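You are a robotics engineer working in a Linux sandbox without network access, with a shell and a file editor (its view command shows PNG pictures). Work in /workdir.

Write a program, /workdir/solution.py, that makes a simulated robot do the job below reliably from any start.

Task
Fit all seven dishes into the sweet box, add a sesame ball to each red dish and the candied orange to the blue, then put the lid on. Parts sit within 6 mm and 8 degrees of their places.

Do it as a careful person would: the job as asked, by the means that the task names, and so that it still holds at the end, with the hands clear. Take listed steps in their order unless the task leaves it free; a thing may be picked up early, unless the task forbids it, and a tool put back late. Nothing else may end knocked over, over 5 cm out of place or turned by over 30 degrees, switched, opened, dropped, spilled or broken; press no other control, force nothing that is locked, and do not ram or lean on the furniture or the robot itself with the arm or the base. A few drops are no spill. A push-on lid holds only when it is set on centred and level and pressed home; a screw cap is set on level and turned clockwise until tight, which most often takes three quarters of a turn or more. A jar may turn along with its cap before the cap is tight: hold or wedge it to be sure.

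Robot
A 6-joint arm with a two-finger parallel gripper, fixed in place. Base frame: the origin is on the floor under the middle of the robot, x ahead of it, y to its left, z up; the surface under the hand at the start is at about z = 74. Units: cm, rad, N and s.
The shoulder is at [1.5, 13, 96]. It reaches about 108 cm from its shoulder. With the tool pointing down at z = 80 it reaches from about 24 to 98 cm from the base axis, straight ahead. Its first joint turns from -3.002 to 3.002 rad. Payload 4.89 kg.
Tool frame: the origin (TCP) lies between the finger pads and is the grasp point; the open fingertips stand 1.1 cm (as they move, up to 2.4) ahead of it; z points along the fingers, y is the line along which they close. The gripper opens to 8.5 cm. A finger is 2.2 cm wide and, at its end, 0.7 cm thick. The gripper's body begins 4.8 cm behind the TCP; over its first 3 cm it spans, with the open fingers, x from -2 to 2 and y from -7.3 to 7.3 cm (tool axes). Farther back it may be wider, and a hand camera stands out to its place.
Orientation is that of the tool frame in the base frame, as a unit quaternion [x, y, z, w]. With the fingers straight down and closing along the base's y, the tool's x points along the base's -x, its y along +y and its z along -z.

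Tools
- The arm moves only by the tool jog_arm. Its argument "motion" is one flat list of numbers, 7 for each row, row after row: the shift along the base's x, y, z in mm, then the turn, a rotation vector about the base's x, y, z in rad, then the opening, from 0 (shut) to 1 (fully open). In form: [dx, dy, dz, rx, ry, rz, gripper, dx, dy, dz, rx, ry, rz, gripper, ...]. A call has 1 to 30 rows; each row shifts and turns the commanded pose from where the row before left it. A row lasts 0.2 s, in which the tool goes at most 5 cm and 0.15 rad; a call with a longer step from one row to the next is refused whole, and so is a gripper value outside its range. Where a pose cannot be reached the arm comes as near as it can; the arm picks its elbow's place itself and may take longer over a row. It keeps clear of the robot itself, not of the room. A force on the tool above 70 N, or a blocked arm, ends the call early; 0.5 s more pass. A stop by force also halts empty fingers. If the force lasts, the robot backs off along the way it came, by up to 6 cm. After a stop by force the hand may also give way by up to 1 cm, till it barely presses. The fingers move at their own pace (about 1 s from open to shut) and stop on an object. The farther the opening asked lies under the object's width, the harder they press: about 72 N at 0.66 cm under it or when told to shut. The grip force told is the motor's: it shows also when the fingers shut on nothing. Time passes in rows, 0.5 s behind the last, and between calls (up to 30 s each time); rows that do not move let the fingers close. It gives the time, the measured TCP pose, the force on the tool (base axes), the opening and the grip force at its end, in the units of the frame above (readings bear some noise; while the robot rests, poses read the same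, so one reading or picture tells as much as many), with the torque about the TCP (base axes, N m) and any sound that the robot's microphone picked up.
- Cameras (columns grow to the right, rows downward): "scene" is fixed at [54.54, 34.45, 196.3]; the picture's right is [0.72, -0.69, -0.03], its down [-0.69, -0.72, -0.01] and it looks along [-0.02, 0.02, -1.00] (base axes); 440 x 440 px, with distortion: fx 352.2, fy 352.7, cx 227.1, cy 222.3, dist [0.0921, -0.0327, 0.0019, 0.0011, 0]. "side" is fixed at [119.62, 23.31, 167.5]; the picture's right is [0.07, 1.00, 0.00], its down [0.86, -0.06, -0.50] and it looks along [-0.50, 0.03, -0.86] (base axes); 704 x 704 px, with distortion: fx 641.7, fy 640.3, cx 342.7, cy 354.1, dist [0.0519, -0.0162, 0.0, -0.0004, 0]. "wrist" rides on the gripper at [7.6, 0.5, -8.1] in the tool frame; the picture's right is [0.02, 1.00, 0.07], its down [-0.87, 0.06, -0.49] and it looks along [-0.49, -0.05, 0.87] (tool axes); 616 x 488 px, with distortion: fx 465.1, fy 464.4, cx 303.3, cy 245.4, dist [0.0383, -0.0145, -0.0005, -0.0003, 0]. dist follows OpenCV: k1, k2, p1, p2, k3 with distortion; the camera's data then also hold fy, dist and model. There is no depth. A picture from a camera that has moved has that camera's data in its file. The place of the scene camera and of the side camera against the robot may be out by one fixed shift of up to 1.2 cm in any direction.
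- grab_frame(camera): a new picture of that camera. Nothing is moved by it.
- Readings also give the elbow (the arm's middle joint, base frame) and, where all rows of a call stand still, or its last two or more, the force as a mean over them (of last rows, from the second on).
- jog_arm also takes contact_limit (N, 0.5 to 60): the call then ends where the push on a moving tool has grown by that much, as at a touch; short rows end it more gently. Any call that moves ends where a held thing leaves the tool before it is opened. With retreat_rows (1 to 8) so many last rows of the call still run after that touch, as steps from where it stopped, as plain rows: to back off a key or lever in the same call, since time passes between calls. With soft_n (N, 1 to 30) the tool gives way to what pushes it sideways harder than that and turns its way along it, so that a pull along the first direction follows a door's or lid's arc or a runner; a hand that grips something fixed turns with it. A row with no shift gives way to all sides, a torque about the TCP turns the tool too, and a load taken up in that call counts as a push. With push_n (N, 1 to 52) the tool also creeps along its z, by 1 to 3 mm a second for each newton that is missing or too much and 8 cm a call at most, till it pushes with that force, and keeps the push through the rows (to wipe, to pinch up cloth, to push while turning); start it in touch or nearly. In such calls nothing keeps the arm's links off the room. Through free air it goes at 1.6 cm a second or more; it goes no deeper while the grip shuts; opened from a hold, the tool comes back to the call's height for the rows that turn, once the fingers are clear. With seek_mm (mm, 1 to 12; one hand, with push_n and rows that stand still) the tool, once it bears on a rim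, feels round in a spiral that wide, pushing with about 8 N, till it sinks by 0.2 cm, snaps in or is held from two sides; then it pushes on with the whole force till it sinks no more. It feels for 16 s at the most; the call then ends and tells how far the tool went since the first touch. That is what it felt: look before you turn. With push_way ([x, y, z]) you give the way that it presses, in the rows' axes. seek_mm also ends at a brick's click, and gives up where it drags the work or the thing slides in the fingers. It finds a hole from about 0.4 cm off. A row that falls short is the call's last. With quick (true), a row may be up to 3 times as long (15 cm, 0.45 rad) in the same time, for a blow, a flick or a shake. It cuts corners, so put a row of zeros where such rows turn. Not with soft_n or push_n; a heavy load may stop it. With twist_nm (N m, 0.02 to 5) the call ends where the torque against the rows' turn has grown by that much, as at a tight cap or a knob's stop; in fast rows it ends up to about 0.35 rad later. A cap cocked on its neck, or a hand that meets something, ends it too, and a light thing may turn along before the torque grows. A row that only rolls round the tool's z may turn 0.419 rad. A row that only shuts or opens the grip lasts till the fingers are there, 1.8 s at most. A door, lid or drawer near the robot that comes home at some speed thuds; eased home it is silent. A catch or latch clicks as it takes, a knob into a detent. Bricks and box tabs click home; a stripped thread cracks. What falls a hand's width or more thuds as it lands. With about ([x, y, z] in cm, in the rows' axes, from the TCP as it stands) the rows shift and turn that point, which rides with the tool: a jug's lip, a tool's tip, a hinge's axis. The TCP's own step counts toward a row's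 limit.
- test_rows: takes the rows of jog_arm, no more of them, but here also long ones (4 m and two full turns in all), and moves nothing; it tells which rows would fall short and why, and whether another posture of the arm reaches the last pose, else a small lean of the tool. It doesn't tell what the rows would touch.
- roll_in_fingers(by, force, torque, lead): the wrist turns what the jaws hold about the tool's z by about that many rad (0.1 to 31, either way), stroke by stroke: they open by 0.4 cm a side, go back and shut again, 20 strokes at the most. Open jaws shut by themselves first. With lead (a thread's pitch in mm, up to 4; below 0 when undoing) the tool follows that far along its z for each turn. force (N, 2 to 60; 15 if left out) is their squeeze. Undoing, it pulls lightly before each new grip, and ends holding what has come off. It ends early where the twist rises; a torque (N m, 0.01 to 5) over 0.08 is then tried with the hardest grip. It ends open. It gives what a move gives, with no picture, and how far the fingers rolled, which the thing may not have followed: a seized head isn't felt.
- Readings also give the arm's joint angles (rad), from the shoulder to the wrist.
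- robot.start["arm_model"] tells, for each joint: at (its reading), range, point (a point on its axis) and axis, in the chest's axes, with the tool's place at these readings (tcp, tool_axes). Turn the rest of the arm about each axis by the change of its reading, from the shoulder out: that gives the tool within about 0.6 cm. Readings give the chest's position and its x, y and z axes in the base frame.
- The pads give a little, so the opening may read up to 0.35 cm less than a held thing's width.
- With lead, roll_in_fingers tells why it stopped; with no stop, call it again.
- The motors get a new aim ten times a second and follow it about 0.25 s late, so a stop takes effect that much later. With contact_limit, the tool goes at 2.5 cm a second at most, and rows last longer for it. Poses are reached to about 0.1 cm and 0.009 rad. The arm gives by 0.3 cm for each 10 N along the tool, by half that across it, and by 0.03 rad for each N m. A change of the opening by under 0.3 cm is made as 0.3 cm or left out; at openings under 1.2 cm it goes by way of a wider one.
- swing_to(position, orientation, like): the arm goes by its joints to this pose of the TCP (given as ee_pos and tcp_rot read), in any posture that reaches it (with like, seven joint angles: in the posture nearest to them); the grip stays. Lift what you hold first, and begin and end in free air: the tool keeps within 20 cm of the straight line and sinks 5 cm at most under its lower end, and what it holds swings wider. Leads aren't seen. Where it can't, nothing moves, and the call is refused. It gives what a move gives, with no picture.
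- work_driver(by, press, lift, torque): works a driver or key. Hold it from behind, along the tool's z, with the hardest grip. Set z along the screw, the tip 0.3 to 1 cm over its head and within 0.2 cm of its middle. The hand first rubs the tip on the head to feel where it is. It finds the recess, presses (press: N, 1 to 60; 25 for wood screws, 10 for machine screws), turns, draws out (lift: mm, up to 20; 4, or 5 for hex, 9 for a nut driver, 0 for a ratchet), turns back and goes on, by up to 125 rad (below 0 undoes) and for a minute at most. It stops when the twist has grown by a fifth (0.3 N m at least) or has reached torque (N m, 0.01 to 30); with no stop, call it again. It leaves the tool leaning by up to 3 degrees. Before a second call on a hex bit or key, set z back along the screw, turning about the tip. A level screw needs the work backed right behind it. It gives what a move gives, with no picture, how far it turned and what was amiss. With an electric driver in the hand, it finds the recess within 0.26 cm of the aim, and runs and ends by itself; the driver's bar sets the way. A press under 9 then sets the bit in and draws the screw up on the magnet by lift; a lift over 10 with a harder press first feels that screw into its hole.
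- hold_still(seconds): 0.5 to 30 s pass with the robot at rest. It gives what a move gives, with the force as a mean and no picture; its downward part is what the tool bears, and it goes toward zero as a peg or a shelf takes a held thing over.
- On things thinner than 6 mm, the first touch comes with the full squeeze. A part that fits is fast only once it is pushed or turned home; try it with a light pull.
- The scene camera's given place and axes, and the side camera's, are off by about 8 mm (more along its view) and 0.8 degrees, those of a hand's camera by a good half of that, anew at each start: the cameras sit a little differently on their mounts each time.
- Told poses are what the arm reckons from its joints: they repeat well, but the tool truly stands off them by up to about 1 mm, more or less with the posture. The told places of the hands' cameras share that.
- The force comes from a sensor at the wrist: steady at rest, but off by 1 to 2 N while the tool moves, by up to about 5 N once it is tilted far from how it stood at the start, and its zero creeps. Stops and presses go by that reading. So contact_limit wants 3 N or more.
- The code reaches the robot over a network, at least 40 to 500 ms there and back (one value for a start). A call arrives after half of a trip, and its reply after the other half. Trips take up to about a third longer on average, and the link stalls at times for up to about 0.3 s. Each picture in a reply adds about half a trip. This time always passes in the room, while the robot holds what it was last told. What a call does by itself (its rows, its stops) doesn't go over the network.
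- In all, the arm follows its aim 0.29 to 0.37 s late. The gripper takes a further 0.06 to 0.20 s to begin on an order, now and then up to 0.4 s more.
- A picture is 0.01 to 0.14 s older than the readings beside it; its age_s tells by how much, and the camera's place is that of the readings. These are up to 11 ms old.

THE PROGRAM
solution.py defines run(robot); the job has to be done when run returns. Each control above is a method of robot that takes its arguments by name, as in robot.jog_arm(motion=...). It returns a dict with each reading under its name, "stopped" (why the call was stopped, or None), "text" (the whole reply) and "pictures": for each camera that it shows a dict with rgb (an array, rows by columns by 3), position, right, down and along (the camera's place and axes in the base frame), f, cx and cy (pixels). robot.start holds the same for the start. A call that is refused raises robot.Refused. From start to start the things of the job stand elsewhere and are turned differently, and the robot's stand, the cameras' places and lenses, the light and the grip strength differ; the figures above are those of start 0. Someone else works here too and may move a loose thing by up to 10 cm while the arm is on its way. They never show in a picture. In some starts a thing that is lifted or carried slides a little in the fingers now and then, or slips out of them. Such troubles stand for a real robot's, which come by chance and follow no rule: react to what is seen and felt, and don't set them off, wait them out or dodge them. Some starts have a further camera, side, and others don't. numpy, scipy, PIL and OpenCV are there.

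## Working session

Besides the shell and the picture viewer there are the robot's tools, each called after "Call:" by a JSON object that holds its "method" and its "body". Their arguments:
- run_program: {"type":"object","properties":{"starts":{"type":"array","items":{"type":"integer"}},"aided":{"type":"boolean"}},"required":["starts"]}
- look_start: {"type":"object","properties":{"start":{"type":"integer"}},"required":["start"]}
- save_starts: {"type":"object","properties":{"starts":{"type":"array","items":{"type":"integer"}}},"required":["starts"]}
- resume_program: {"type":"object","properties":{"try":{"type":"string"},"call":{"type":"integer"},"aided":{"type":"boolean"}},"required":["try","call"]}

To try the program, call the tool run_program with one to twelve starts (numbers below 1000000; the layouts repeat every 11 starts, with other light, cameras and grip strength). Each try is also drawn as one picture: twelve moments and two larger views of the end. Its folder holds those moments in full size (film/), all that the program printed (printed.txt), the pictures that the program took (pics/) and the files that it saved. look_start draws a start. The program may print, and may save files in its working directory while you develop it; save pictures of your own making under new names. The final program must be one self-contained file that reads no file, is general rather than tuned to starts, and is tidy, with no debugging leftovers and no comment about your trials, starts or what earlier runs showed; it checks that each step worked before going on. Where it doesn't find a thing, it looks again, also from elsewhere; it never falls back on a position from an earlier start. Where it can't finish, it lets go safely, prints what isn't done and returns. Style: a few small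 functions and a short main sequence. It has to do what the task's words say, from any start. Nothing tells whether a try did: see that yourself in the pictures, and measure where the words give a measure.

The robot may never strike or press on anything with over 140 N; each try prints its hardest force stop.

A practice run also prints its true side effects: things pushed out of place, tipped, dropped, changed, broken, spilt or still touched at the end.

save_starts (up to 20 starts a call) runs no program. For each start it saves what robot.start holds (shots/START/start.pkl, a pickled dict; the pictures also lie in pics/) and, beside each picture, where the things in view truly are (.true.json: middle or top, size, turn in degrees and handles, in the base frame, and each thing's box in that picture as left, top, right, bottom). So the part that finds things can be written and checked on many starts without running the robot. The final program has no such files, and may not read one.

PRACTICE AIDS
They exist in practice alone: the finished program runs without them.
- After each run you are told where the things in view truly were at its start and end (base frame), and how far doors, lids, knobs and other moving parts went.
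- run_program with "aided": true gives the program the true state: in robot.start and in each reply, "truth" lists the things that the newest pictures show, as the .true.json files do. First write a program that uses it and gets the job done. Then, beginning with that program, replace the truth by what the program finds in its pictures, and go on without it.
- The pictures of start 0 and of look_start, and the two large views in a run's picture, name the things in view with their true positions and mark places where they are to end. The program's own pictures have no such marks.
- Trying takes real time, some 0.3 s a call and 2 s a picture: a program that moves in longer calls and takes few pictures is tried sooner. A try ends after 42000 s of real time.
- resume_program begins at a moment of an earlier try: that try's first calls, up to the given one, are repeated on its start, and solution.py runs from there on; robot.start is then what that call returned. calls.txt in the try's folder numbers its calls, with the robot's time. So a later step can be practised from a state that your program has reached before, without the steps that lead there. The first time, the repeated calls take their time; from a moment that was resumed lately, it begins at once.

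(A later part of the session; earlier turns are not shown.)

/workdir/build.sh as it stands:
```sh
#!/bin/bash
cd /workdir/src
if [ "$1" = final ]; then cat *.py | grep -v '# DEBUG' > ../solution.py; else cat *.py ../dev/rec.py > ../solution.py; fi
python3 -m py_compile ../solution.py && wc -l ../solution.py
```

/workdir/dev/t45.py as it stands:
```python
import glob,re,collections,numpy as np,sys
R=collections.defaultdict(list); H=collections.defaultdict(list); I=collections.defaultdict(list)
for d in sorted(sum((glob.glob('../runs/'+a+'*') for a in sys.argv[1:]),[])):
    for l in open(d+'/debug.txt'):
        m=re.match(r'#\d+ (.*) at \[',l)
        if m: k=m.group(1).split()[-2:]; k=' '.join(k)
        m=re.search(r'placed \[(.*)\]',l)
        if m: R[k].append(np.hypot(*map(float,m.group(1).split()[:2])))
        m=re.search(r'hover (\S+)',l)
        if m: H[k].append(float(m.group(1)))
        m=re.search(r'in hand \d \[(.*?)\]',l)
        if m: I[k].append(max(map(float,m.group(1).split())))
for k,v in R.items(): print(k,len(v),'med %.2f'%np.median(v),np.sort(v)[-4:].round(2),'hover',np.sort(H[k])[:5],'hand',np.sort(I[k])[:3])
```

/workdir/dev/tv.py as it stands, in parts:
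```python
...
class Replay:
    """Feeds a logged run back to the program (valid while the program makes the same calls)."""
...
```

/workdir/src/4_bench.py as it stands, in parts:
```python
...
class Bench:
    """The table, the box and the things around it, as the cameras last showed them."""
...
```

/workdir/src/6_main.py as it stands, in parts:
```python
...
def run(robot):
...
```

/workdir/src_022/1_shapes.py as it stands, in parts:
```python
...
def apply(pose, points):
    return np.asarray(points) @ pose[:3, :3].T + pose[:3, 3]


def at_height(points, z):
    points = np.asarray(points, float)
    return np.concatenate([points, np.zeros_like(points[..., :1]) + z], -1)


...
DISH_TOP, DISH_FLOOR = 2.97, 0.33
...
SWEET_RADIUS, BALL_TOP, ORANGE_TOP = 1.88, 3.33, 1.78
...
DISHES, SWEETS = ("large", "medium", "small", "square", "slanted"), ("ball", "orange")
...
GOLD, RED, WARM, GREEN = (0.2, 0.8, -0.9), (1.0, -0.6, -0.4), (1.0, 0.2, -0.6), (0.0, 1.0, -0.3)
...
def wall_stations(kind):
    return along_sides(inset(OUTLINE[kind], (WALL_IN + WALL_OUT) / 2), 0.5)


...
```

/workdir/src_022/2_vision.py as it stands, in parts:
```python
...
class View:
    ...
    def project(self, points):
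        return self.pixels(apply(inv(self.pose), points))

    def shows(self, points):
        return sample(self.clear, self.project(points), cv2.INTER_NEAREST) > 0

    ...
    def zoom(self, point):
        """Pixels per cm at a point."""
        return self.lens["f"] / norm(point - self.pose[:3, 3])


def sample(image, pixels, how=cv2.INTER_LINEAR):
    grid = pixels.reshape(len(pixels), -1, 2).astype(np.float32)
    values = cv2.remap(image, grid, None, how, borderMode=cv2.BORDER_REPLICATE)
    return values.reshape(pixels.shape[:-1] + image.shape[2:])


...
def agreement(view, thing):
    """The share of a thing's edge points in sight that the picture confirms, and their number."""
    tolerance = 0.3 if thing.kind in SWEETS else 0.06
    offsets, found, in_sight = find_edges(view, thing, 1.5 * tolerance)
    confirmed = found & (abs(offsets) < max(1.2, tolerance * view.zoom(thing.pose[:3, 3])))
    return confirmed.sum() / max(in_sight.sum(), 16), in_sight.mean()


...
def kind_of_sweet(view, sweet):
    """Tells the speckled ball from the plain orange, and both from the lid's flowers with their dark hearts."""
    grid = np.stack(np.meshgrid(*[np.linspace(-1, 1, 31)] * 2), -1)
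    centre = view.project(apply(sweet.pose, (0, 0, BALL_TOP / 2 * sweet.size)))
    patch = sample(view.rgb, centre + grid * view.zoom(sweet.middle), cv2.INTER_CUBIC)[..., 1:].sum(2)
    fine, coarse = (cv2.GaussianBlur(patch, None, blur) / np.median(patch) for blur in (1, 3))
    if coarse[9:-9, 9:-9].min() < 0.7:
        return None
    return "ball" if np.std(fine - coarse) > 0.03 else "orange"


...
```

```bash
cd /workdir/dev && cp -r ../src ../src_025 && python3 t45.py 025 && cat > t49.py <<'E'
exec(open('tv.py').read())
import collections
def _d(*a): pass
def print2(*a): sys.stdout.write(' '.join(map(str,a))+'\n')
def print(*a): pass
R=collections.defaultdict(list)
_l=looks_right
def looks_right(v,x):
    ok=_l(v,x)
    if x.kind in DISHES:
        p=apply(x.pose,at_height(wall_stations(x.kind)[:,:2],DISH_TOP)*x.size); g=(sample(v.rgb,v.project(p))@GOLD)[v.shows(p)]
        R['gold' if ok else 'notgold'].append(np.percentile(g,25)/np.percentile(g,75))
    elif x.kind in SWEETS:
        grid=np.stack(np.meshgrid(*[np.linspace(-1,1,31)]*2),-1); c=v.project(apply(x.pose,(0,0,BALL_TOP/2*x.size)))
        p=sample(v.rgb,c+grid*v.zoom(x.middle),cv2.INTER_CUBIC)[...,1:].sum(2); f,co=(cv2.GaussianBlur(p,None,b)/np.median(p) for b in (1,3))
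        k=kind_of_sweet(v,x)
        if k: R[k].append(np.std(f-co)); R['heart'].append(co[9:-9,9:-9].min())
    return ok
_a=Bench.adopt
def ad(self,s): R['cal'].append(np.mean([agreement(*p)[0] for p in s])); return _a(self,s)
Bench.adopt=ad
_f=Bench.filling
def fl(self,p,vs):
    t=_f(self,p,vs); R['fill'].append(t.score if t else 0); return t
Bench.filling=fl
for name in sys.argv[1:]:
    R.clear()
    try: run(Replay(name))
    except Done: pass
    print2(name[-3:],' '.join('%s %.3f'%(k,(max if k in('orange','notgold') else min)(v)) for k,v in sorted(R.items())))
E
(python3 t49.py 025_start33{0,1,2,3,4,5} > /tmp/a.txt 2>&1 & python3 t49.py 025_start33{6,7,8,9} 025_start340 > /tmp/b.txt 2>&1; wait); cat /tmp/a.txt /tmp/b.txt; grep -h table ../runs/025*/debug.txt | awk '{printf "%s ",$NF}'
```

```text
red dish 22 med 0.09 [0.14 0.15 0.16 0.18] hover [0.78 0.85 0.98 0.98 0.98] hand [0.95 0.96 0.96]
small dish 22 med 0.10 [0.15 0.15 0.15 0.18] hover [0.   0.89 0.93 0.98 0.98] hand [0.84 0.88 0.88]
blue dish 11 med 0.08 [0.12 0.16 0.18 0.18] hover [0.95 1.   1.   1.   1.  ] hand [1. 1. 1.]
slanted dish 11 med 0.06 [0.1  0.11 0.11 0.18] hover [0.96 0.99 0.99 0.99 0.99] hand [1. 1. 1.]
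medium dish 11 med 0.05 [0.07 0.08 0.17 0.2 ] hover [0.01 0.99 1.   1.   1.  ] hand [0.98 0.98 0.98]
sesame ball 22 med 0.12 [0.15 0.15 0.19 0.19] hover [0.81 0.88 0.9  0.92 0.92] hand []
candied orange 11 med 0.08 [0.08 0.1  0.1  0.14] hover [0.88 0.92 0.94 0.96 0.98] hand []
lid 11 med 0.05 [0.08 0.08 0.09 0.1 ] hover [0.94 0.97 1.   1.   1.  ] hand [0.83 0.83 0.86]
330 ball 0.074 cal 0.993 fill 0.000 gold 0.812 heart 0.887 orange 0.022
331 ball 0.067 cal 0.971 fill 0.000 gold 0.770 heart 0.865 notgold 0.227 orange 0.020
332 ball 0.070 cal 0.989 fill 0.000 gold 0.784 heart 0.883 orange 0.019
333 ball 0.076 cal 0.991 fill 0.000 gold 0.690 heart 0.868 notgold 0.311 orange 0.024
334 ball 0.081 cal 0.980 fill 0.000 gold 0.762 heart 0.852 orange 0.018
335 ball 0.083 cal 0.989 fill 0.000 gold 0.754 heart 0.897 orange 0.024
336 ball 0.116 cal 0.997 fill 0.000 gold 0.796 heart 0.851 orange 0.021
337 ball 0.085 cal 0.985 fill 0.000 gold 0.793 heart 0.833 orange 0.018
338 ball 0.061 cal 0.984 fill 0.000 gold 0.851 heart 0.886 orange 0.017
339 ball 0.081 cal 0.994 fill 0.000 gold 0.828 heart 0.904 orange 0.024
340 ball 0.059 cal 0.987 fill 0.000 gold 0.817 heart 0.843 orange 0.018
11 11 11 11 11 11 11 11 11 11 11 
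```

```bash
cd /workdir/dev && sed -e "s/R\['fill'\].append(t.score if t else 0); return t/R['fill'].append(t.score if t else 0); u=t or refine(vs,self.goal(p),SEATED,NEAR[1:]); t or print2('  ',p.name,np.ravel([agreement(v,u) for v in vs]).round(2)); return t/" t49.py > t50.py && sed -e "1s#.*#exec(open('tv.py').read().replace('/workdir/src/','/workdir/src_018/'))#" -e 's/^_l=looks_right/_k=kind_of_sweet/; s/^def looks_right/def kind_of_sweet/; s/ok=_l(v,x)/ok=_k(v,x)/; s/k=kind_of_sweet(v,x)/k=ok/' t49.py > t51.py && (python3 t50.py 025_start33{0,1,2,3,7} > /tmp/a.txt 2>&1 & python3 t51.py 018_start1{02,05,21,22,24,28,30,34} 020_start227 > /tmp/b.txt 2>&1; wait); cat /tmp/a.txt /tmp/b.txt
```

```text
330 ball 0.074 cal 0.993 fill 0.000 gold 0.812 heart 0.887 orange 0.022
331 ball 0.067 cal 0.971 fill 0.000 gold 0.770 heart 0.865 notgold 0.227 orange 0.020
332 ball 0.070 cal 0.989 fill 0.000 gold 0.784 heart 0.883 orange 0.019
333 ball 0.076 cal 0.991 fill 0.000 gold 0.690 heart 0.868 notgold 0.311 orange 0.024
337 ball 0.085 cal 0.985 fill 0.000 gold 0.793 heart 0.833 orange 0.018
102 ball 0.043 cal 0.981 fill 0.000 heart 0.866 orange 0.023
105 ball 0.049 cal 0.998 fill 0.000 heart 0.832 orange 0.020
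121 ball 0.090 cal 0.997 fill 0.000 heart 0.875 orange 0.023
122 ball 0.068 cal 0.991 fill 0.000 heart 0.856 orange 0.018
124 ball 0.096 cal 0.996 fill 0.000 heart 0.906 orange 0.022
128 ball 0.045 cal 0.965 fill 0.000 heart 0.828 orange 0.017
130 ball 0.085 cal 0.999 fill 0.000 heart 0.897 orange 0.023
134 ball 0.068 cal 0.991 fill 0.000 heart 0.878 orange 0.015
227 ball 0.089 cal 0.997 fill 0.000 heart 0.929 orange 0.017
```

```bash
cd /workdir && sed -i 's/np.std(fine - coarse) > 0.03 /np.std(fine - coarse) > 0.032 /' src/2_vision.py && ./build.sh final && python3 - <<'E'
import ast,re
s=open('/workdir/solution.py').read(); t=ast.parse(s); names=set()
for n in ast.walk(t):
    if isinstance(n,(ast.FunctionDef,ast.ClassDef)): names.add(n.name)
    if isinstance(n,ast.Name) and isinstance(n.ctx,ast.Store): names.add(n.id)
    if isinstance(n,ast.alias): names.add(n.asname or n.name)
print('used once:',[n for n in names if len(re.findall(r'\b'+n+r'\b',s))<2], re.findall(r'.*(?:_d\(|truth|open\(|DEBUG|pickle|_SAB).*',s), max(map(len,s.split('\n'))))
E
sed -n '/^# -* the job/,$p' solution.py; md5sum solution.py
```

```text
1135 ../solution.py
used once: ['apart'] [] 120
# ---------------------------------------------------------------- the job

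ATTEMPTS = 8


def bring(bench, place):
    """Moves one fitting part to its place, or to a better spot on its way there."""
    thing = bench.find(place.kind)
    load = Load(bench, thing, *plan(bench, thing, place))
    try:
        load.pick_up()
        load.set_down()
    except Exception:
        load.put_back()
        raise
    finally:
        load.let_go()
    if bench.is_over_box(thing):
        bench.loose.remove(thing)
        bench.packed[place] = thing


def pack(bench):
    """Fills the places in their order, looking at the box after each move."""
    attempts = Counter()
    while bench.missing():
        place = bench.missing()[0]
        attempts[place] += 1
        if attempts[place] > ATTEMPTS:
            raise Stuck(f"the {place.name} cannot be put in its place")
        try:
            bring(bench, place)
        except (Mishap, bench.robot.Refused) as trouble:
            print(f"{place.name}: {trouble}")
        bench.inspect()


def run(robot):
    bench = Bench(robot)
    try:
        bench.take_stock()
        pack(bench)
        print("The box is packed and closed.")
    except (Stuck, robot.Refused) as trouble:
        print(f"Stopped, as {trouble}. Not done: {', '.join(place.name for place in bench.missing())}.")
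6e70c4e4ea1bdd0ae5ecd77c70e8d98e  solution.py
```

Call:
{"method": "run_program", "body": {"starts": [4400,5501,6602,7703,8804,9905,11006,12107,13208,14309,15410], "aided": false}}

```text
start 4400: the program ran to its end; ended at 695 s after 415 calls; force stops 0; side effects: none; picture: runs/026_start4400/film.png
truly, at the start (base frame, cm): large dish middle [82.4, 6.4, 75.5], turned 65.0 degrees; large dish middle [96.3, 30.1, 75.5], turned -105.0 degrees; medium dish middle [51.4, 26.3, 75.5], turned -122.0 degrees; small dish middle [75.5, 15.8, 75.5], turned -162.0 degrees; small dish middle [11.6, 74.5, 75.5], turned -75.0 degrees; square dish middle [31.8, 46.5, 75.5], turned 100.0 degrees; slanted dish middle [73.9, 27.4, 75.5], turned 60.0 degrees; sesame ball middle [40.9, 37.5, 75.7], turned -16.0 degrees; sesame ball middle [86.6, 48.4, 75.7], turned 43.0 degrees; candied orange middle [30.1, 58.3, 74.9], turned -113.0 degrees; box lid middle [43.0, 74.1, 77.5], turned -38.0 degrees
truly, at the end (base frame, cm): large dish middle [72.2, 45.6, 76.3], turned 102.0 degrees; large dish middle [66.5, 49.4, 76.3], turned -168.0 degrees; medium dish middle [51.4, 26.3, 75.5], turned -122.0 degrees; small dish middle [68.0, 42.2, 76.3], turned 12.0 degrees; small dish middle [6.4, 73.8, 76.1], turned -82.0 degrees; square dish middle [63.0, 43.7, 76.3], turned 147.0 degrees; slanted dish middle [71.2, 38.3, 76.3], turned 12.0 degrees; sesame ball middle [40.9, 37.5, 75.7], turned -16.0 degrees; sesame ball middle [86.6, 48.4, 75.7], turned 43.0 degrees; candied orange middle [30.1, 58.3, 74.9], turned -113.0 degrees; box lid middle [43.0, 74.1, 77.5], turned -38.0 degrees; sweet box middle [67.5, 44.6, 75.1], turned -78.0 degrees
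inner small dish: it is not in the fingers
outer small dish: it is not in the fingers
Stopped, as no small part is to be seen. Not done: outer small dish, medium dish, first sesame ball, second sesame ball, candied orange, lid.

start 5501: the program ran to its end; ended at 920 s after 532 calls; force stops 0; side effects: none; picture: runs/026_start5501/film.png
truly, at the start (base frame, cm): large dish middle [79.5, 36.1, 76.4], turned 163.0 degrees; large dish middle [93.6, 9.3, 76.4], turned -152.0 degrees; medium dish middle [38.2, 13.7, 76.4], turned -45.0 degrees; small dish middle [60.9, 15.8, 76.4], turned 157.0 degrees; small dish middle [23.4, 32.6, 76.4], turned 132.0 degrees; square dish middle [68.8, 7.0, 76.4], turned -80.0 degrees; slanted dish middle [57.2, -2.5, 76.4], turned -63.0 degrees; sesame ball middle [17.0, 72.4, 76.6], turned -77.0 degrees; sesame ball middle [36.6, 42.9, 76.6], turned 48.0 degrees; candied orange middle [26.1, 63.2, 75.8], turned -166.0 degrees; box lid middle [47.5, 69.2, 78.4], turned -111.0 degrees
truly, at the end (base frame, cm): large dish middle [54.8, 36.0, 77.1], turned 125.0 degrees; large dish middle [48.1, 37.2, 77.1], turned -144.0 degrees; medium dish middle [49.3, 23.7, 77.1], turned 170.0 degrees; small dish middle [52.3, 31.1, 77.1], turned 36.0 degrees; small dish middle [42.4, 33.0, 77.1], turned -55.0 degrees; square dish middle [47.3, 30.6, 77.1], turned -99.0 degrees; slanted dish middle [56.9, 29.0, 77.1], turned 35.0 degrees; sesame ball middle [47.6, 37.9, 77.7], turned -176.0 degrees; sesame ball middle [55.7, 36.6, 77.7], turned 26.0 degrees; candied orange middle [47.4, 30.6, 76.9], turned 162.0 degrees; box lid middle [50.9, 33.4, 79.1], turned -145.0 degrees; sweet box middle [50.9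, 33.3, 75.9], turned -55.0 degrees
slanted dish: it is not in the fingers
The box is packed and closed.

start 6602: the program ran to its end; ended at 902 s after 494 calls; force stops 0; side effects: none; picture: runs/026_start6602/film.png
truly, at the start (base frame, cm): large dish middle [84.4, 43.3, 75.9], turned 53.0 degrees; large dish middle [90.4, 11.1, 75.9], turned -146.0 degrees; medium dish middle [71.2, 21.4, 75.9], turned 105.0 degrees; small dish middle [26.0, 75.5, 75.9], turned -44.0 degrees; small dish middle [25.1, 49.9, 75.9], turned -26.0 degrees; square dish middle [43.3, 31.0, 75.9], turned -51.0 degrees; slanted dish middle [60.4, 20.1, 75.9], turned -18.0 degrees; sesame ball middle [66.6, 2.6, 76.1], turned -90.0 degrees; sesame ball middle [32.8, 60.5, 76.1], turned 106.0 degrees; candied orange middle [11.5, 62.6, 75.2], turned 133.0 degrees; box lid middle [52.6, 82.6, 78.0], turned 123.0 degrees; sweet box middle [61.4, 46.6, 75.4], turned -8.0 degrees
truly, at the end (base frame, cm): large dish middle [56.4, 47.4, 76.7], turned -98.0 degrees; large dish middle [62.1, 51.7, 76.7], turned 172.0 degrees; medium dish middle [67.7, 38.3, 76.7], turned -143.0 degrees; small dish middle [64.0, 46.3, 76.7], turned 82.0 degrees; small dish middle [55.4, 39.8, 76.7], turned -8.0 degrees; square dish middle [60.7, 41.7, 76.7], turned -53.0 degrees; slanted dish middle [69.2, 48.0, 76.7], turned 82.0 degrees; sesame ball middle [62.3, 52.8, 77.3], turned 24.0 degrees; sesame ball middle [55.3, 47.6, 77.3], turned 40.0 degrees; candied orange middle [60.8, 41.7, 76.4], turned 44.0 degrees; box lid middle [61.4, 46.7, 78.8], turned 82.0 degrees; sweet box middle [61.4, 46.6, 75.4], turned -8.0 degrees
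The box is packed and closed.

start 7703: the program ran to its end; ended at 935 s after 558 calls; force stops 0; side effects: none; picture: runs/026_start7703/film.png
truly, at the start (base frame, cm): large dish middle [86.9, -8.3, 75.0], turned 102.0 degrees; large dish middle [106.1, 7.0, 75.0], turned 175.0 degrees; medium dish middle [102.3, 32.0, 75.0], turned 123.0 degrees; small dish middle [49.2, 47.8, 75.0], turned -98.0 degrees; small dish middle [41.0, 59.3, 75.0], turned 4.0 degrees; square dish middle [80.7, 13.8, 75.0], turned -46.0 degrees; slanted dish middle [90.3, 26.6, 75.0], turned -65.0 degrees; sesame ball middle [61.9, 4.2, 75.2], turned -103.0 degrees; sesame ball middle [53.1, 23.3, 75.2], turned 136.0 degrees; candied orange middle [37.5, 69.8, 74.4], turned 54.0 degrees; box lid middle [59.6, 68.1, 77.0], turned 175.0 degrees
truly, at the end (base frame, cm): large dish middle [67.1, 44.8, 75.8], turned -157.0 degrees; large dish middle [73.3, 42.1, 75.8], turned 112.0 degrees; medium dish middle [65.2, 31.3, 75.8], turned 157.0 degrees; small dish middle [60.3, 41.9, 75.8], turned -67.0 degrees; small dish middle [69.7, 38.1, 75.8], turned 23.0 degrees; square dish middle [64.4, 38.6, 75.8], turned -22.0 degrees; slanted dish middle [73.7, 34.7, 75.8], turned 22.0 degrees; sesame ball middle [66.8, 45.7, 76.3], turned 54.0 degrees; sesame ball middle [74.2, 42.5, 76.3], turned 113.0 degrees; candied orange middle [64.5, 38.6, 75.5], turned 18.0 degrees; box lid middle [68.9, 40.4, 77.8], turned 113.0 degrees; sweet box middle [68.9, 40.4, 74.6], turned -67.0 degrees
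The box is packed and closed.

start 8804: the program ran to its end; ended at 831 s after 519 calls; force stops 0; side effects: none; picture: runs/026_start8804/film.png
truly, at the start (base frame, cm): large dish middle [72.3, 29.4, 75.0], turned 71.0 degrees; large dish middle [70.2, 59.6, 75.0], turned -151.0 degrees; medium dish middle [42.5, 77.3, 75.0], turned -76.0 degrees; small dish middle [29.0, 31.6, 75.0], turned 83.0 degrees; small dish middle [51.9, 74.4, 75.0], turned -102.0 degrees; square dish middle [54.0, 29.4, 75.0], turned 155.0 degrees; slanted dish middle [58.8, 48.3, 75.0], turned -158.0 degrees; sesame ball middle [12.6, 53.6, 75.2], turned 1.0 degrees; sesame ball middle [-0.8, 47.8, 75.2], turned 48.0 degrees; candied orange middle [-12.5, 84.9, 74.3], turned 10.0 degrees; box lid middle [9.2, 82.9, 77.2], turned 107.0 degrees
truly, at the end (base frame, cm): large dish middle [35.0, 60.3, 75.8], turned 162.0 degrees; large dish middle [28.3, 56.9, 75.8], turned -108.0 degrees; medium dish middle [38.4, 45.7, 75.8], turned -153.0 degrees; small dish middle [26.1, 49.3, 75.8], turned -18.0 degrees; small dish middle [36.0, 54.4, 75.8], turned 73.0 degrees; square dish middle [31.9, 50.3, 75.8], turned -153.0 degrees; slanted dish middle [41.6, 55.3, 75.8], turned -108.0 degrees; sesame ball middle [27.3, 57.2, 76.4], turned -74.0 degrees; sesame ball middle [35.3, 61.5, 76.4], turned 63.0 degrees; candied orange middle [31.9, 50.4, 75.5], turned 25.0 degrees; box lid middle [33.3, 55.2, 78.0], turned 72.0 degrees; sweet box middle [33.4, 55.3, 74.5], turned -18.0 degrees
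first red dish: it is no longer where it was
The box is packed and closed.

start 9905: the program ran to its end; ended at 890 s after 551 calls; force stops 0; side effects: none; picture: runs/026_start9905/film.png
truly, at the start (base frame, cm): large dish middle [62.4, 61.0, 76.1], turned 125.0 degrees; large dish middle [88.6, 36.1, 76.1], turned 69.0 degrees; medium dish middle [60.3, 23.1, 76.1], turned 122.0 degrees; small dish middle [4.0, 79.1, 76.1], turned 37.0 degrees; small dish middle [11.5, 44.1, 76.1], turned 16.0 degrees; square dish middle [74.4, 14.9, 76.1], turned 79.0 degrees; slanted dish middle [66.4, 31.4, 76.1], turned 167.0 degrees; sesame ball middle [23.6, 36.2, 76.3], turned -48.0 degrees; sesame ball middle [49.9, 25.2, 76.3], turned -18.0 degrees; candied orange middle [8.3, 50.4, 75.5], turned -29.0 degrees; box lid middle [27.6, 76.0, 78.1], turned 128.0 degrees; sweet box middle [39.3, 51.2, 75.6], turned -53.0 degrees
truly, at the end (base frame, cm): large dish middle [36.5, 55.2, 76.8], turned -144.0 degrees; large dish middle [43.2, 54.1, 76.8], turned 126.0 degrees; medium dish middle [37.9, 41.5, 76.8], turned 172.0 degrees; small dish middle [40.7, 49.1, 76.8], turned 37.0 degrees; small dish middle [30.5, 50.6, 76.8], turned -53.0 degrees; square dish middle [35.5, 48.6, 76.8], turned 172.0 degrees; slanted dish middle [45.4, 47.0, 76.8], turned -143.0 degrees; sesame ball middle [44.0, 54.7, 77.4], turned -71.0 degrees; sesame ball middle [35.9, 56.0, 77.4], turned 50.0 degrees; candied orange middle [35.5, 48.6, 76.6], turned -72.0 degrees; box lid middle [39.3, 51.2, 78.8], turned 126.0 degrees; sweet box middle [39.3, 51.2, 75.6], turned -53.0 degrees
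first red dish: it is not in the fingers
The box is packed and closed.

start 11006: the program ran to its end; ended at 1042 s after 590 calls; force stops 0; side effects: none; picture: runs/026_start11006/film.png
truly, at the start (base frame, cm): large dish middle [96.8, 18.5, 75.0], turned 17.0 degrees; large dish middle [93.9, 38.7, 75.0], turned 55.0 degrees; medium dish middle [79.0, 50.1, 75.0], turned 152.0 degrees; small dish middle [35.3, 50.6, 75.0], turned -51.0 degrees; small dish middle [22.6, 66.1, 75.0], turned -42.0 degrees; square dish middle [76.2, 6.1, 75.0], turned -53.0 degrees; slanted dish middle [80.3, 30.8, 75.0], turned -82.0 degrees; sesame ball middle [45.5, 25.2, 75.2], turned -102.0 degrees; sesame ball middle [13.4, 77.3, 75.2], turned -23.0 degrees; candied orange middle [27.0, 50.6, 74.4], turned -132.0 degrees; box lid middle [52.8, 76.9, 77.1], turned -108.0 degrees
truly, at the end (base frame, cm): large dish middle [60.2, 50.5, 75.8], turned -176.0 degrees; large dish middle [65.5, 45.7, 75.8], turned 95.0 degrees; medium dish middle [53.7, 37.6, 75.8], turned 139.0 degrees; small dish middle [52.4, 49.8, 75.8], turned -85.0 degrees; small dish middle [60.5, 42.7, 75.8], turned 4.0 degrees; square dish middle [55.5, 45.1, 75.8], turned -40.0 degrees; slanted dish middle [63.4, 38.3, 75.8], turned -176.0 degrees; sesame ball middle [66.6, 45.8, 76.4], turned -141.0 degrees; sesame ball middle [60.1, 51.7, 76.4], turned 15.0 degrees; candied orange middle [55.7, 45.1, 75.6], turned 176.0 degrees; box lid middle [60.4, 45.4, 77.9], turned -85.0 degrees; sweet box middle [60.4, 45.4, 74.5], turned 4.0 degrees
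outer small dish: it is not in the fingers
The box is packed and closed.

start 12107: the program ran to its end; ended at 1125 s after 665 calls; force stops 0; side effects: none; picture: runs/026_start12107/film.png
truly, at the start (base frame, cm): large dish middle [108.0, 13.7, 75.6], turned 170.0 degrees; large dish middle [109.3, -15.9, 75.6], turned 134.0 degrees; medium dish middle [91.0, -5.2, 75.6], turned -79.0 degrees; small dish middle [82.7, -14.7, 75.6], turned -39.0 degrees; small dish middle [59.2, 31.7, 75.6], turned -11.0 degrees; square dish middle [69.5, 65.9, 75.6], turned -121.0 degrees; slanted dish middle [67.4, -7.5, 75.6], turned 116.0 degrees; sesame ball middle [59.9, 13.9, 75.8], turned -175.0 degrees; sesame ball middle [56.0, 63.6, 75.8], turned -146.0 degrees; candied orange middle [46.4, 32.3, 74.9], turned 118.0 degrees; box lid middle [80.4, 44.1, 77.7], turned -168.0 degrees; sweet box middle [77.7, 14.9, 75.1], turned -69.0 degrees
truly, at the end (base frame, cm): large dish middle [82.5, 16.6, 76.4], turned 111.0 degrees; large dish middle [76.0, 19.8, 76.4], turned -159.0 degrees; medium dish middle [73.4, 5.3, 76.4], turned 156.0 degrees; small dish middle [78.6, 12.3, 76.4], turned 21.0 degrees; small dish middle [68.7, 16.8, 76.4], turned -70.0 degrees; square dish middle [73.0, 13.1, 76.4], turned -114.0 degrees; slanted dish middle [82.6, 8.7, 76.4], turned -159.0 degrees; sesame ball middle [83.5, 16.9, 77.0], turned 162.0 degrees; sesame ball middle [75.6, 20.8, 77.0], turned 87.0 degrees; candied orange middle [73.0, 13.1, 76.1], turned 118.0 degrees; box lid middle [77.6, 14.8, 78.5], turned -159.0 degrees; sweet box middle [77.7, 14.9, 75.1], turned -69.0 degrees
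first red dish: it is not in the fingers
second red dish: it is not in the fingers
inner small dish: it is not in the fingers
blue dish: it is not in the fingers
The box is packed and closed.

start 13208: the program ran to its end; ended at 894 s after 513 calls; force stops 0; side effects: none; picture: runs/026_start13208/film.png
truly, at the start (base frame, cm): large dish middle [89.1, 49.9, 76.2], turned -14.0 degrees; large dish middle [92.8, 3.6, 76.2], turned -177.0 degrees; medium dish middle [68.6, -0.3, 76.2], turned -169.0 degrees; small dish middle [67.3, 14.0, 76.2], turned -142.0 degrees; small dish middle [37.4, 35.7, 76.2], turned 5.0 degrees; square dish middle [46.7, 42.1, 76.2], turned 8.0 degrees; slanted dish middle [80.8, 19.4, 76.2], turned -83.0 degrees; sesame ball middle [51.3, 24.4, 76.4], turned 144.0 degrees; sesame ball middle [29.2, 62.0, 76.4], turned -7.0 degrees; candied orange middle [26.2, 50.5, 75.5], turned 48.0 degrees; box lid middle [65.1, 67.8, 78.3], turned -56.0 degrees
truly, at the end (base frame, cm): large dish middle [63.6, 37.8, 77.0], turned -144.0 degrees; large dish middle [71.0, 36.7, 77.0], turned 126.0 degrees; medium dish middle [65.1, 23.2, 77.0], turned 171.0 degrees; small dish middle [68.3, 31.5, 77.0], turned 36.0 degrees; small dish middle [57.5, 33.0, 77.0], turned -54.0 degrees; square dish middle [62.7, 30.5, 77.0], turned -9.0 degrees; slanted dish middle [73.2, 28.9, 77.0], turned 36.0 degrees; sesame ball middle [71.9, 37.3, 77.6], turned 121.0 degrees; sesame ball middle [63.0, 38.6, 77.6], turned -105.0 degrees; candied orange middle [62.8, 30.6, 76.7], turned 26.0 degrees; box lid middle [66.7, 33.6, 79.1], turned -54.0 degrees; sweet box middle [66.7, 33.6, 75.7], turned -54.0 degrees
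lid: it is no longer where it was
The box is packed and closed.

start 14309: the program ran to its end; ended at 846 s after 535 calls; force stops 0; side effects: none; picture: runs/026_start14309/film.png
truly, at the start (base frame, cm): large dish middle [77.2, 34.2, 74.6], turned 130.0 degrees; large dish middle [89.7, 25.0, 74.6], turned -47.0 degrees; medium dish middle [83.4, 12.4, 74.6], turned 148.0 degrees; small dish middle [26.4, 44.4, 74.6], turned -92.0 degrees; small dish middle [70.5, 17.3, 74.6], turned -50.0 degrees; square dish middle [54.1, 15.2, 74.6], turned -171.0 degrees; slanted dish middle [80.2, 50.2, 74.6], turned -160.0 degrees; sesame ball middle [30.4, 34.3, 74.7], turned -27.0 degrees; sesame ball middle [34.9, 47.1, 74.7], turned 5.0 degrees; candied orange middle [19.0, 48.0, 73.9], turned -179.0 degrees; box lid middle [37.8, 75.9, 76.6], turned 147.0 degrees
truly, at the end (base frame, cm): large dish middle [59.3, 38.3, 75.3], turned 103.0 degrees; large dish middle [53.3, 42.0, 75.3], turned -167.0 degrees; medium dish middle [49.3, 28.7, 75.3], turned 148.0 degrees; small dish middle [46.2, 40.2, 75.3], turned -76.0 degrees; small dish middle [55.0, 34.7, 75.3], turned 13.0 degrees; square dish middle [49.9, 36.2, 75.3], turned -121.0 degrees; slanted dish middle [58.5, 30.7, 75.3], turned -167.0 degrees; sesame ball middle [60.4, 38.7, 75.9], turned -59.0 degrees; sesame ball middle [53.1, 43.1, 75.9], turned 64.0 degrees; candied orange middle [50.0, 36.2, 75.1], turned 127.0 degrees; box lid middle [54.6, 37.2, 77.4], turned 103.0 degrees; sweet box middle [54.5, 37.2, 74.1], turned -77.0 degrees
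lid: it is not in the fingers
The box is packed and closed.

start 15410: the program ran to its end; ended at 995 s after 594 calls; force stops 0; side effects: none; picture: runs/026_start15410/film.png
truly, at the start (base frame, cm): large dish middle [78.5, 65.0, 76.1], turned -52.0 degrees; large dish middle [94.3, 45.8, 76.1], turned -123.0 degrees; medium dish middle [41.3, 37.0, 76.1], turned -23.0 degrees; small dish middle [67.9, 19.4, 76.1], turned -110.0 degrees; small dish middle [24.8, 66.2, 76.1], turned 105.0 degrees; square dish middle [89.4, 23.4, 76.1], turned -17.0 degrees; slanted dish middle [81.2, 37.6, 76.1], turned -29.0 degrees; sesame ball middle [12.6, 73.0, 76.3], turned -10.0 degrees; sesame ball middle [21.7, 89.5, 76.3], turned 6.0 degrees; candied orange middle [33.1, 51.7, 75.4], turned -168.0 degrees; box lid middle [41.5, 80.4, 78.3], turned 55.0 degrees; sweet box middle [55.9, 51.1, 75.6], turned -46.0 degrees
truly, at the end (base frame, cm): large dish middle [59.7, 54.8, 76.9], turned 133.0 degrees; large dish middle [52.1, 55.0, 76.9], turned -137.0 degrees; medium dish middle [55.6, 40.3, 76.9], turned 178.0 degrees; small dish middle [46.5, 49.4, 76.9], turned -46.0 degrees; small dish middle [57.8, 49.1, 76.9], turned 43.0 degrees; square dish middle [52.2, 47.6, 76.9], turned -2.0 degrees; slanted dish middle [63.1, 47.2, 76.9], turned 43.0 degrees; sesame ball middle [60.6, 55.7, 77.5], turned -12.0 degrees; sesame ball middle [51.4, 55.8, 77.5], turned -85.0 degrees; candied orange middle [52.2, 47.7, 76.7], turned 178.0 degrees; box lid middle [55.8, 51.1, 79.2], turned 43.0 degrees; sweet box middle [55.9, 51.2, 75.6], turned -46.0 degrees
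slanted dish: it is no longer where it was
The box is packed and closed.
```

```bash
cd /workdir && md5sum solution.py && ls runs | tail -15 && ls runs/026_start4400 runs/026_start4400/pics | head -100 && cat runs/026_start4400/printed.txt
```

```text
6e70c4e4ea1bdd0ae5ecd77c70e8d98e  solution.py
025_start337
025_start338
025_start339
025_start340
026_start11006
026_start12107
026_start13208
026_start14309
026_start15410
026_start4400
026_start5501
026_start6602
026_start7703
026_start8804
026_start9905
runs/026_start4400:
calls.txt
film
film.png
pics
printed.txt
solution.py

runs/026_start4400/pics:
000_scene.json
000_scene.png
000_side.json
000_side.png
000_wrist.json
000_wrist.png
001_wrist.json
001_wrist.png
002_scene.json
002_scene.png
006_wrist.json
006_wrist.png
010_wrist.json
010_wrist.png
014_wrist.json
014_wrist.png
017_wrist.json
017_wrist.png
021_wrist.json
021_wrist.png
025_wrist.json
025_wrist.png
029_wrist.json
029_wrist.png
033_wrist.json
033_wrist.png
036_wrist.json
036_wrist.png
040_wrist.json
040_wrist.png
044_wrist.json
044_wrist.png
047_wrist.json
047_wrist.png
051_wrist.json
051_wrist.png
055_wrist.json
055_wrist.png
058_wrist.json
058_wrist.png
062_wrist.json
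062_wrist.png
066_wrist.json
066_wrist.png
069_wrist.json
069_wrist.png
073_wrist.json
073_wrist.png
077_wrist.json
077_wrist.png
080_wrist.json
080_wrist.png
084_wrist.json
084_wrist.png
088_wrist.json
088_wrist.png
093_wrist.json
093_wrist.png
097_wrist.json
097_wrist.png
100_wrist.json
100_wrist.png
109_wrist.json
109_wrist.png
114_wrist.json
114_wrist.png
126_wrist.json
126_wrist.png
130_wrist.json
130_wrist.png
133_wrist.json
133_wrist.png
137_wrist.json
137_wrist.png
140_wrist.json
140_wrist.png
149_wrist.json
149_wrist.png
154_wrist.json
154_wrist.png
165_wrist.json
165_wrist.png
169_wrist.json
169_wrist.png
172_wrist.json
172_wrist.png
176_wrist.json
176_wrist.png
179_wrist.json
179_wrist.png
193_wrist.json
inner small dish: it is not in the fingers
outer small dish: it is not in the fingers
Stopped, as no small part is to be seen. Not done: outer small dish, medium dish, first sesame ball, second sesame ball, candied orange, lid.
```

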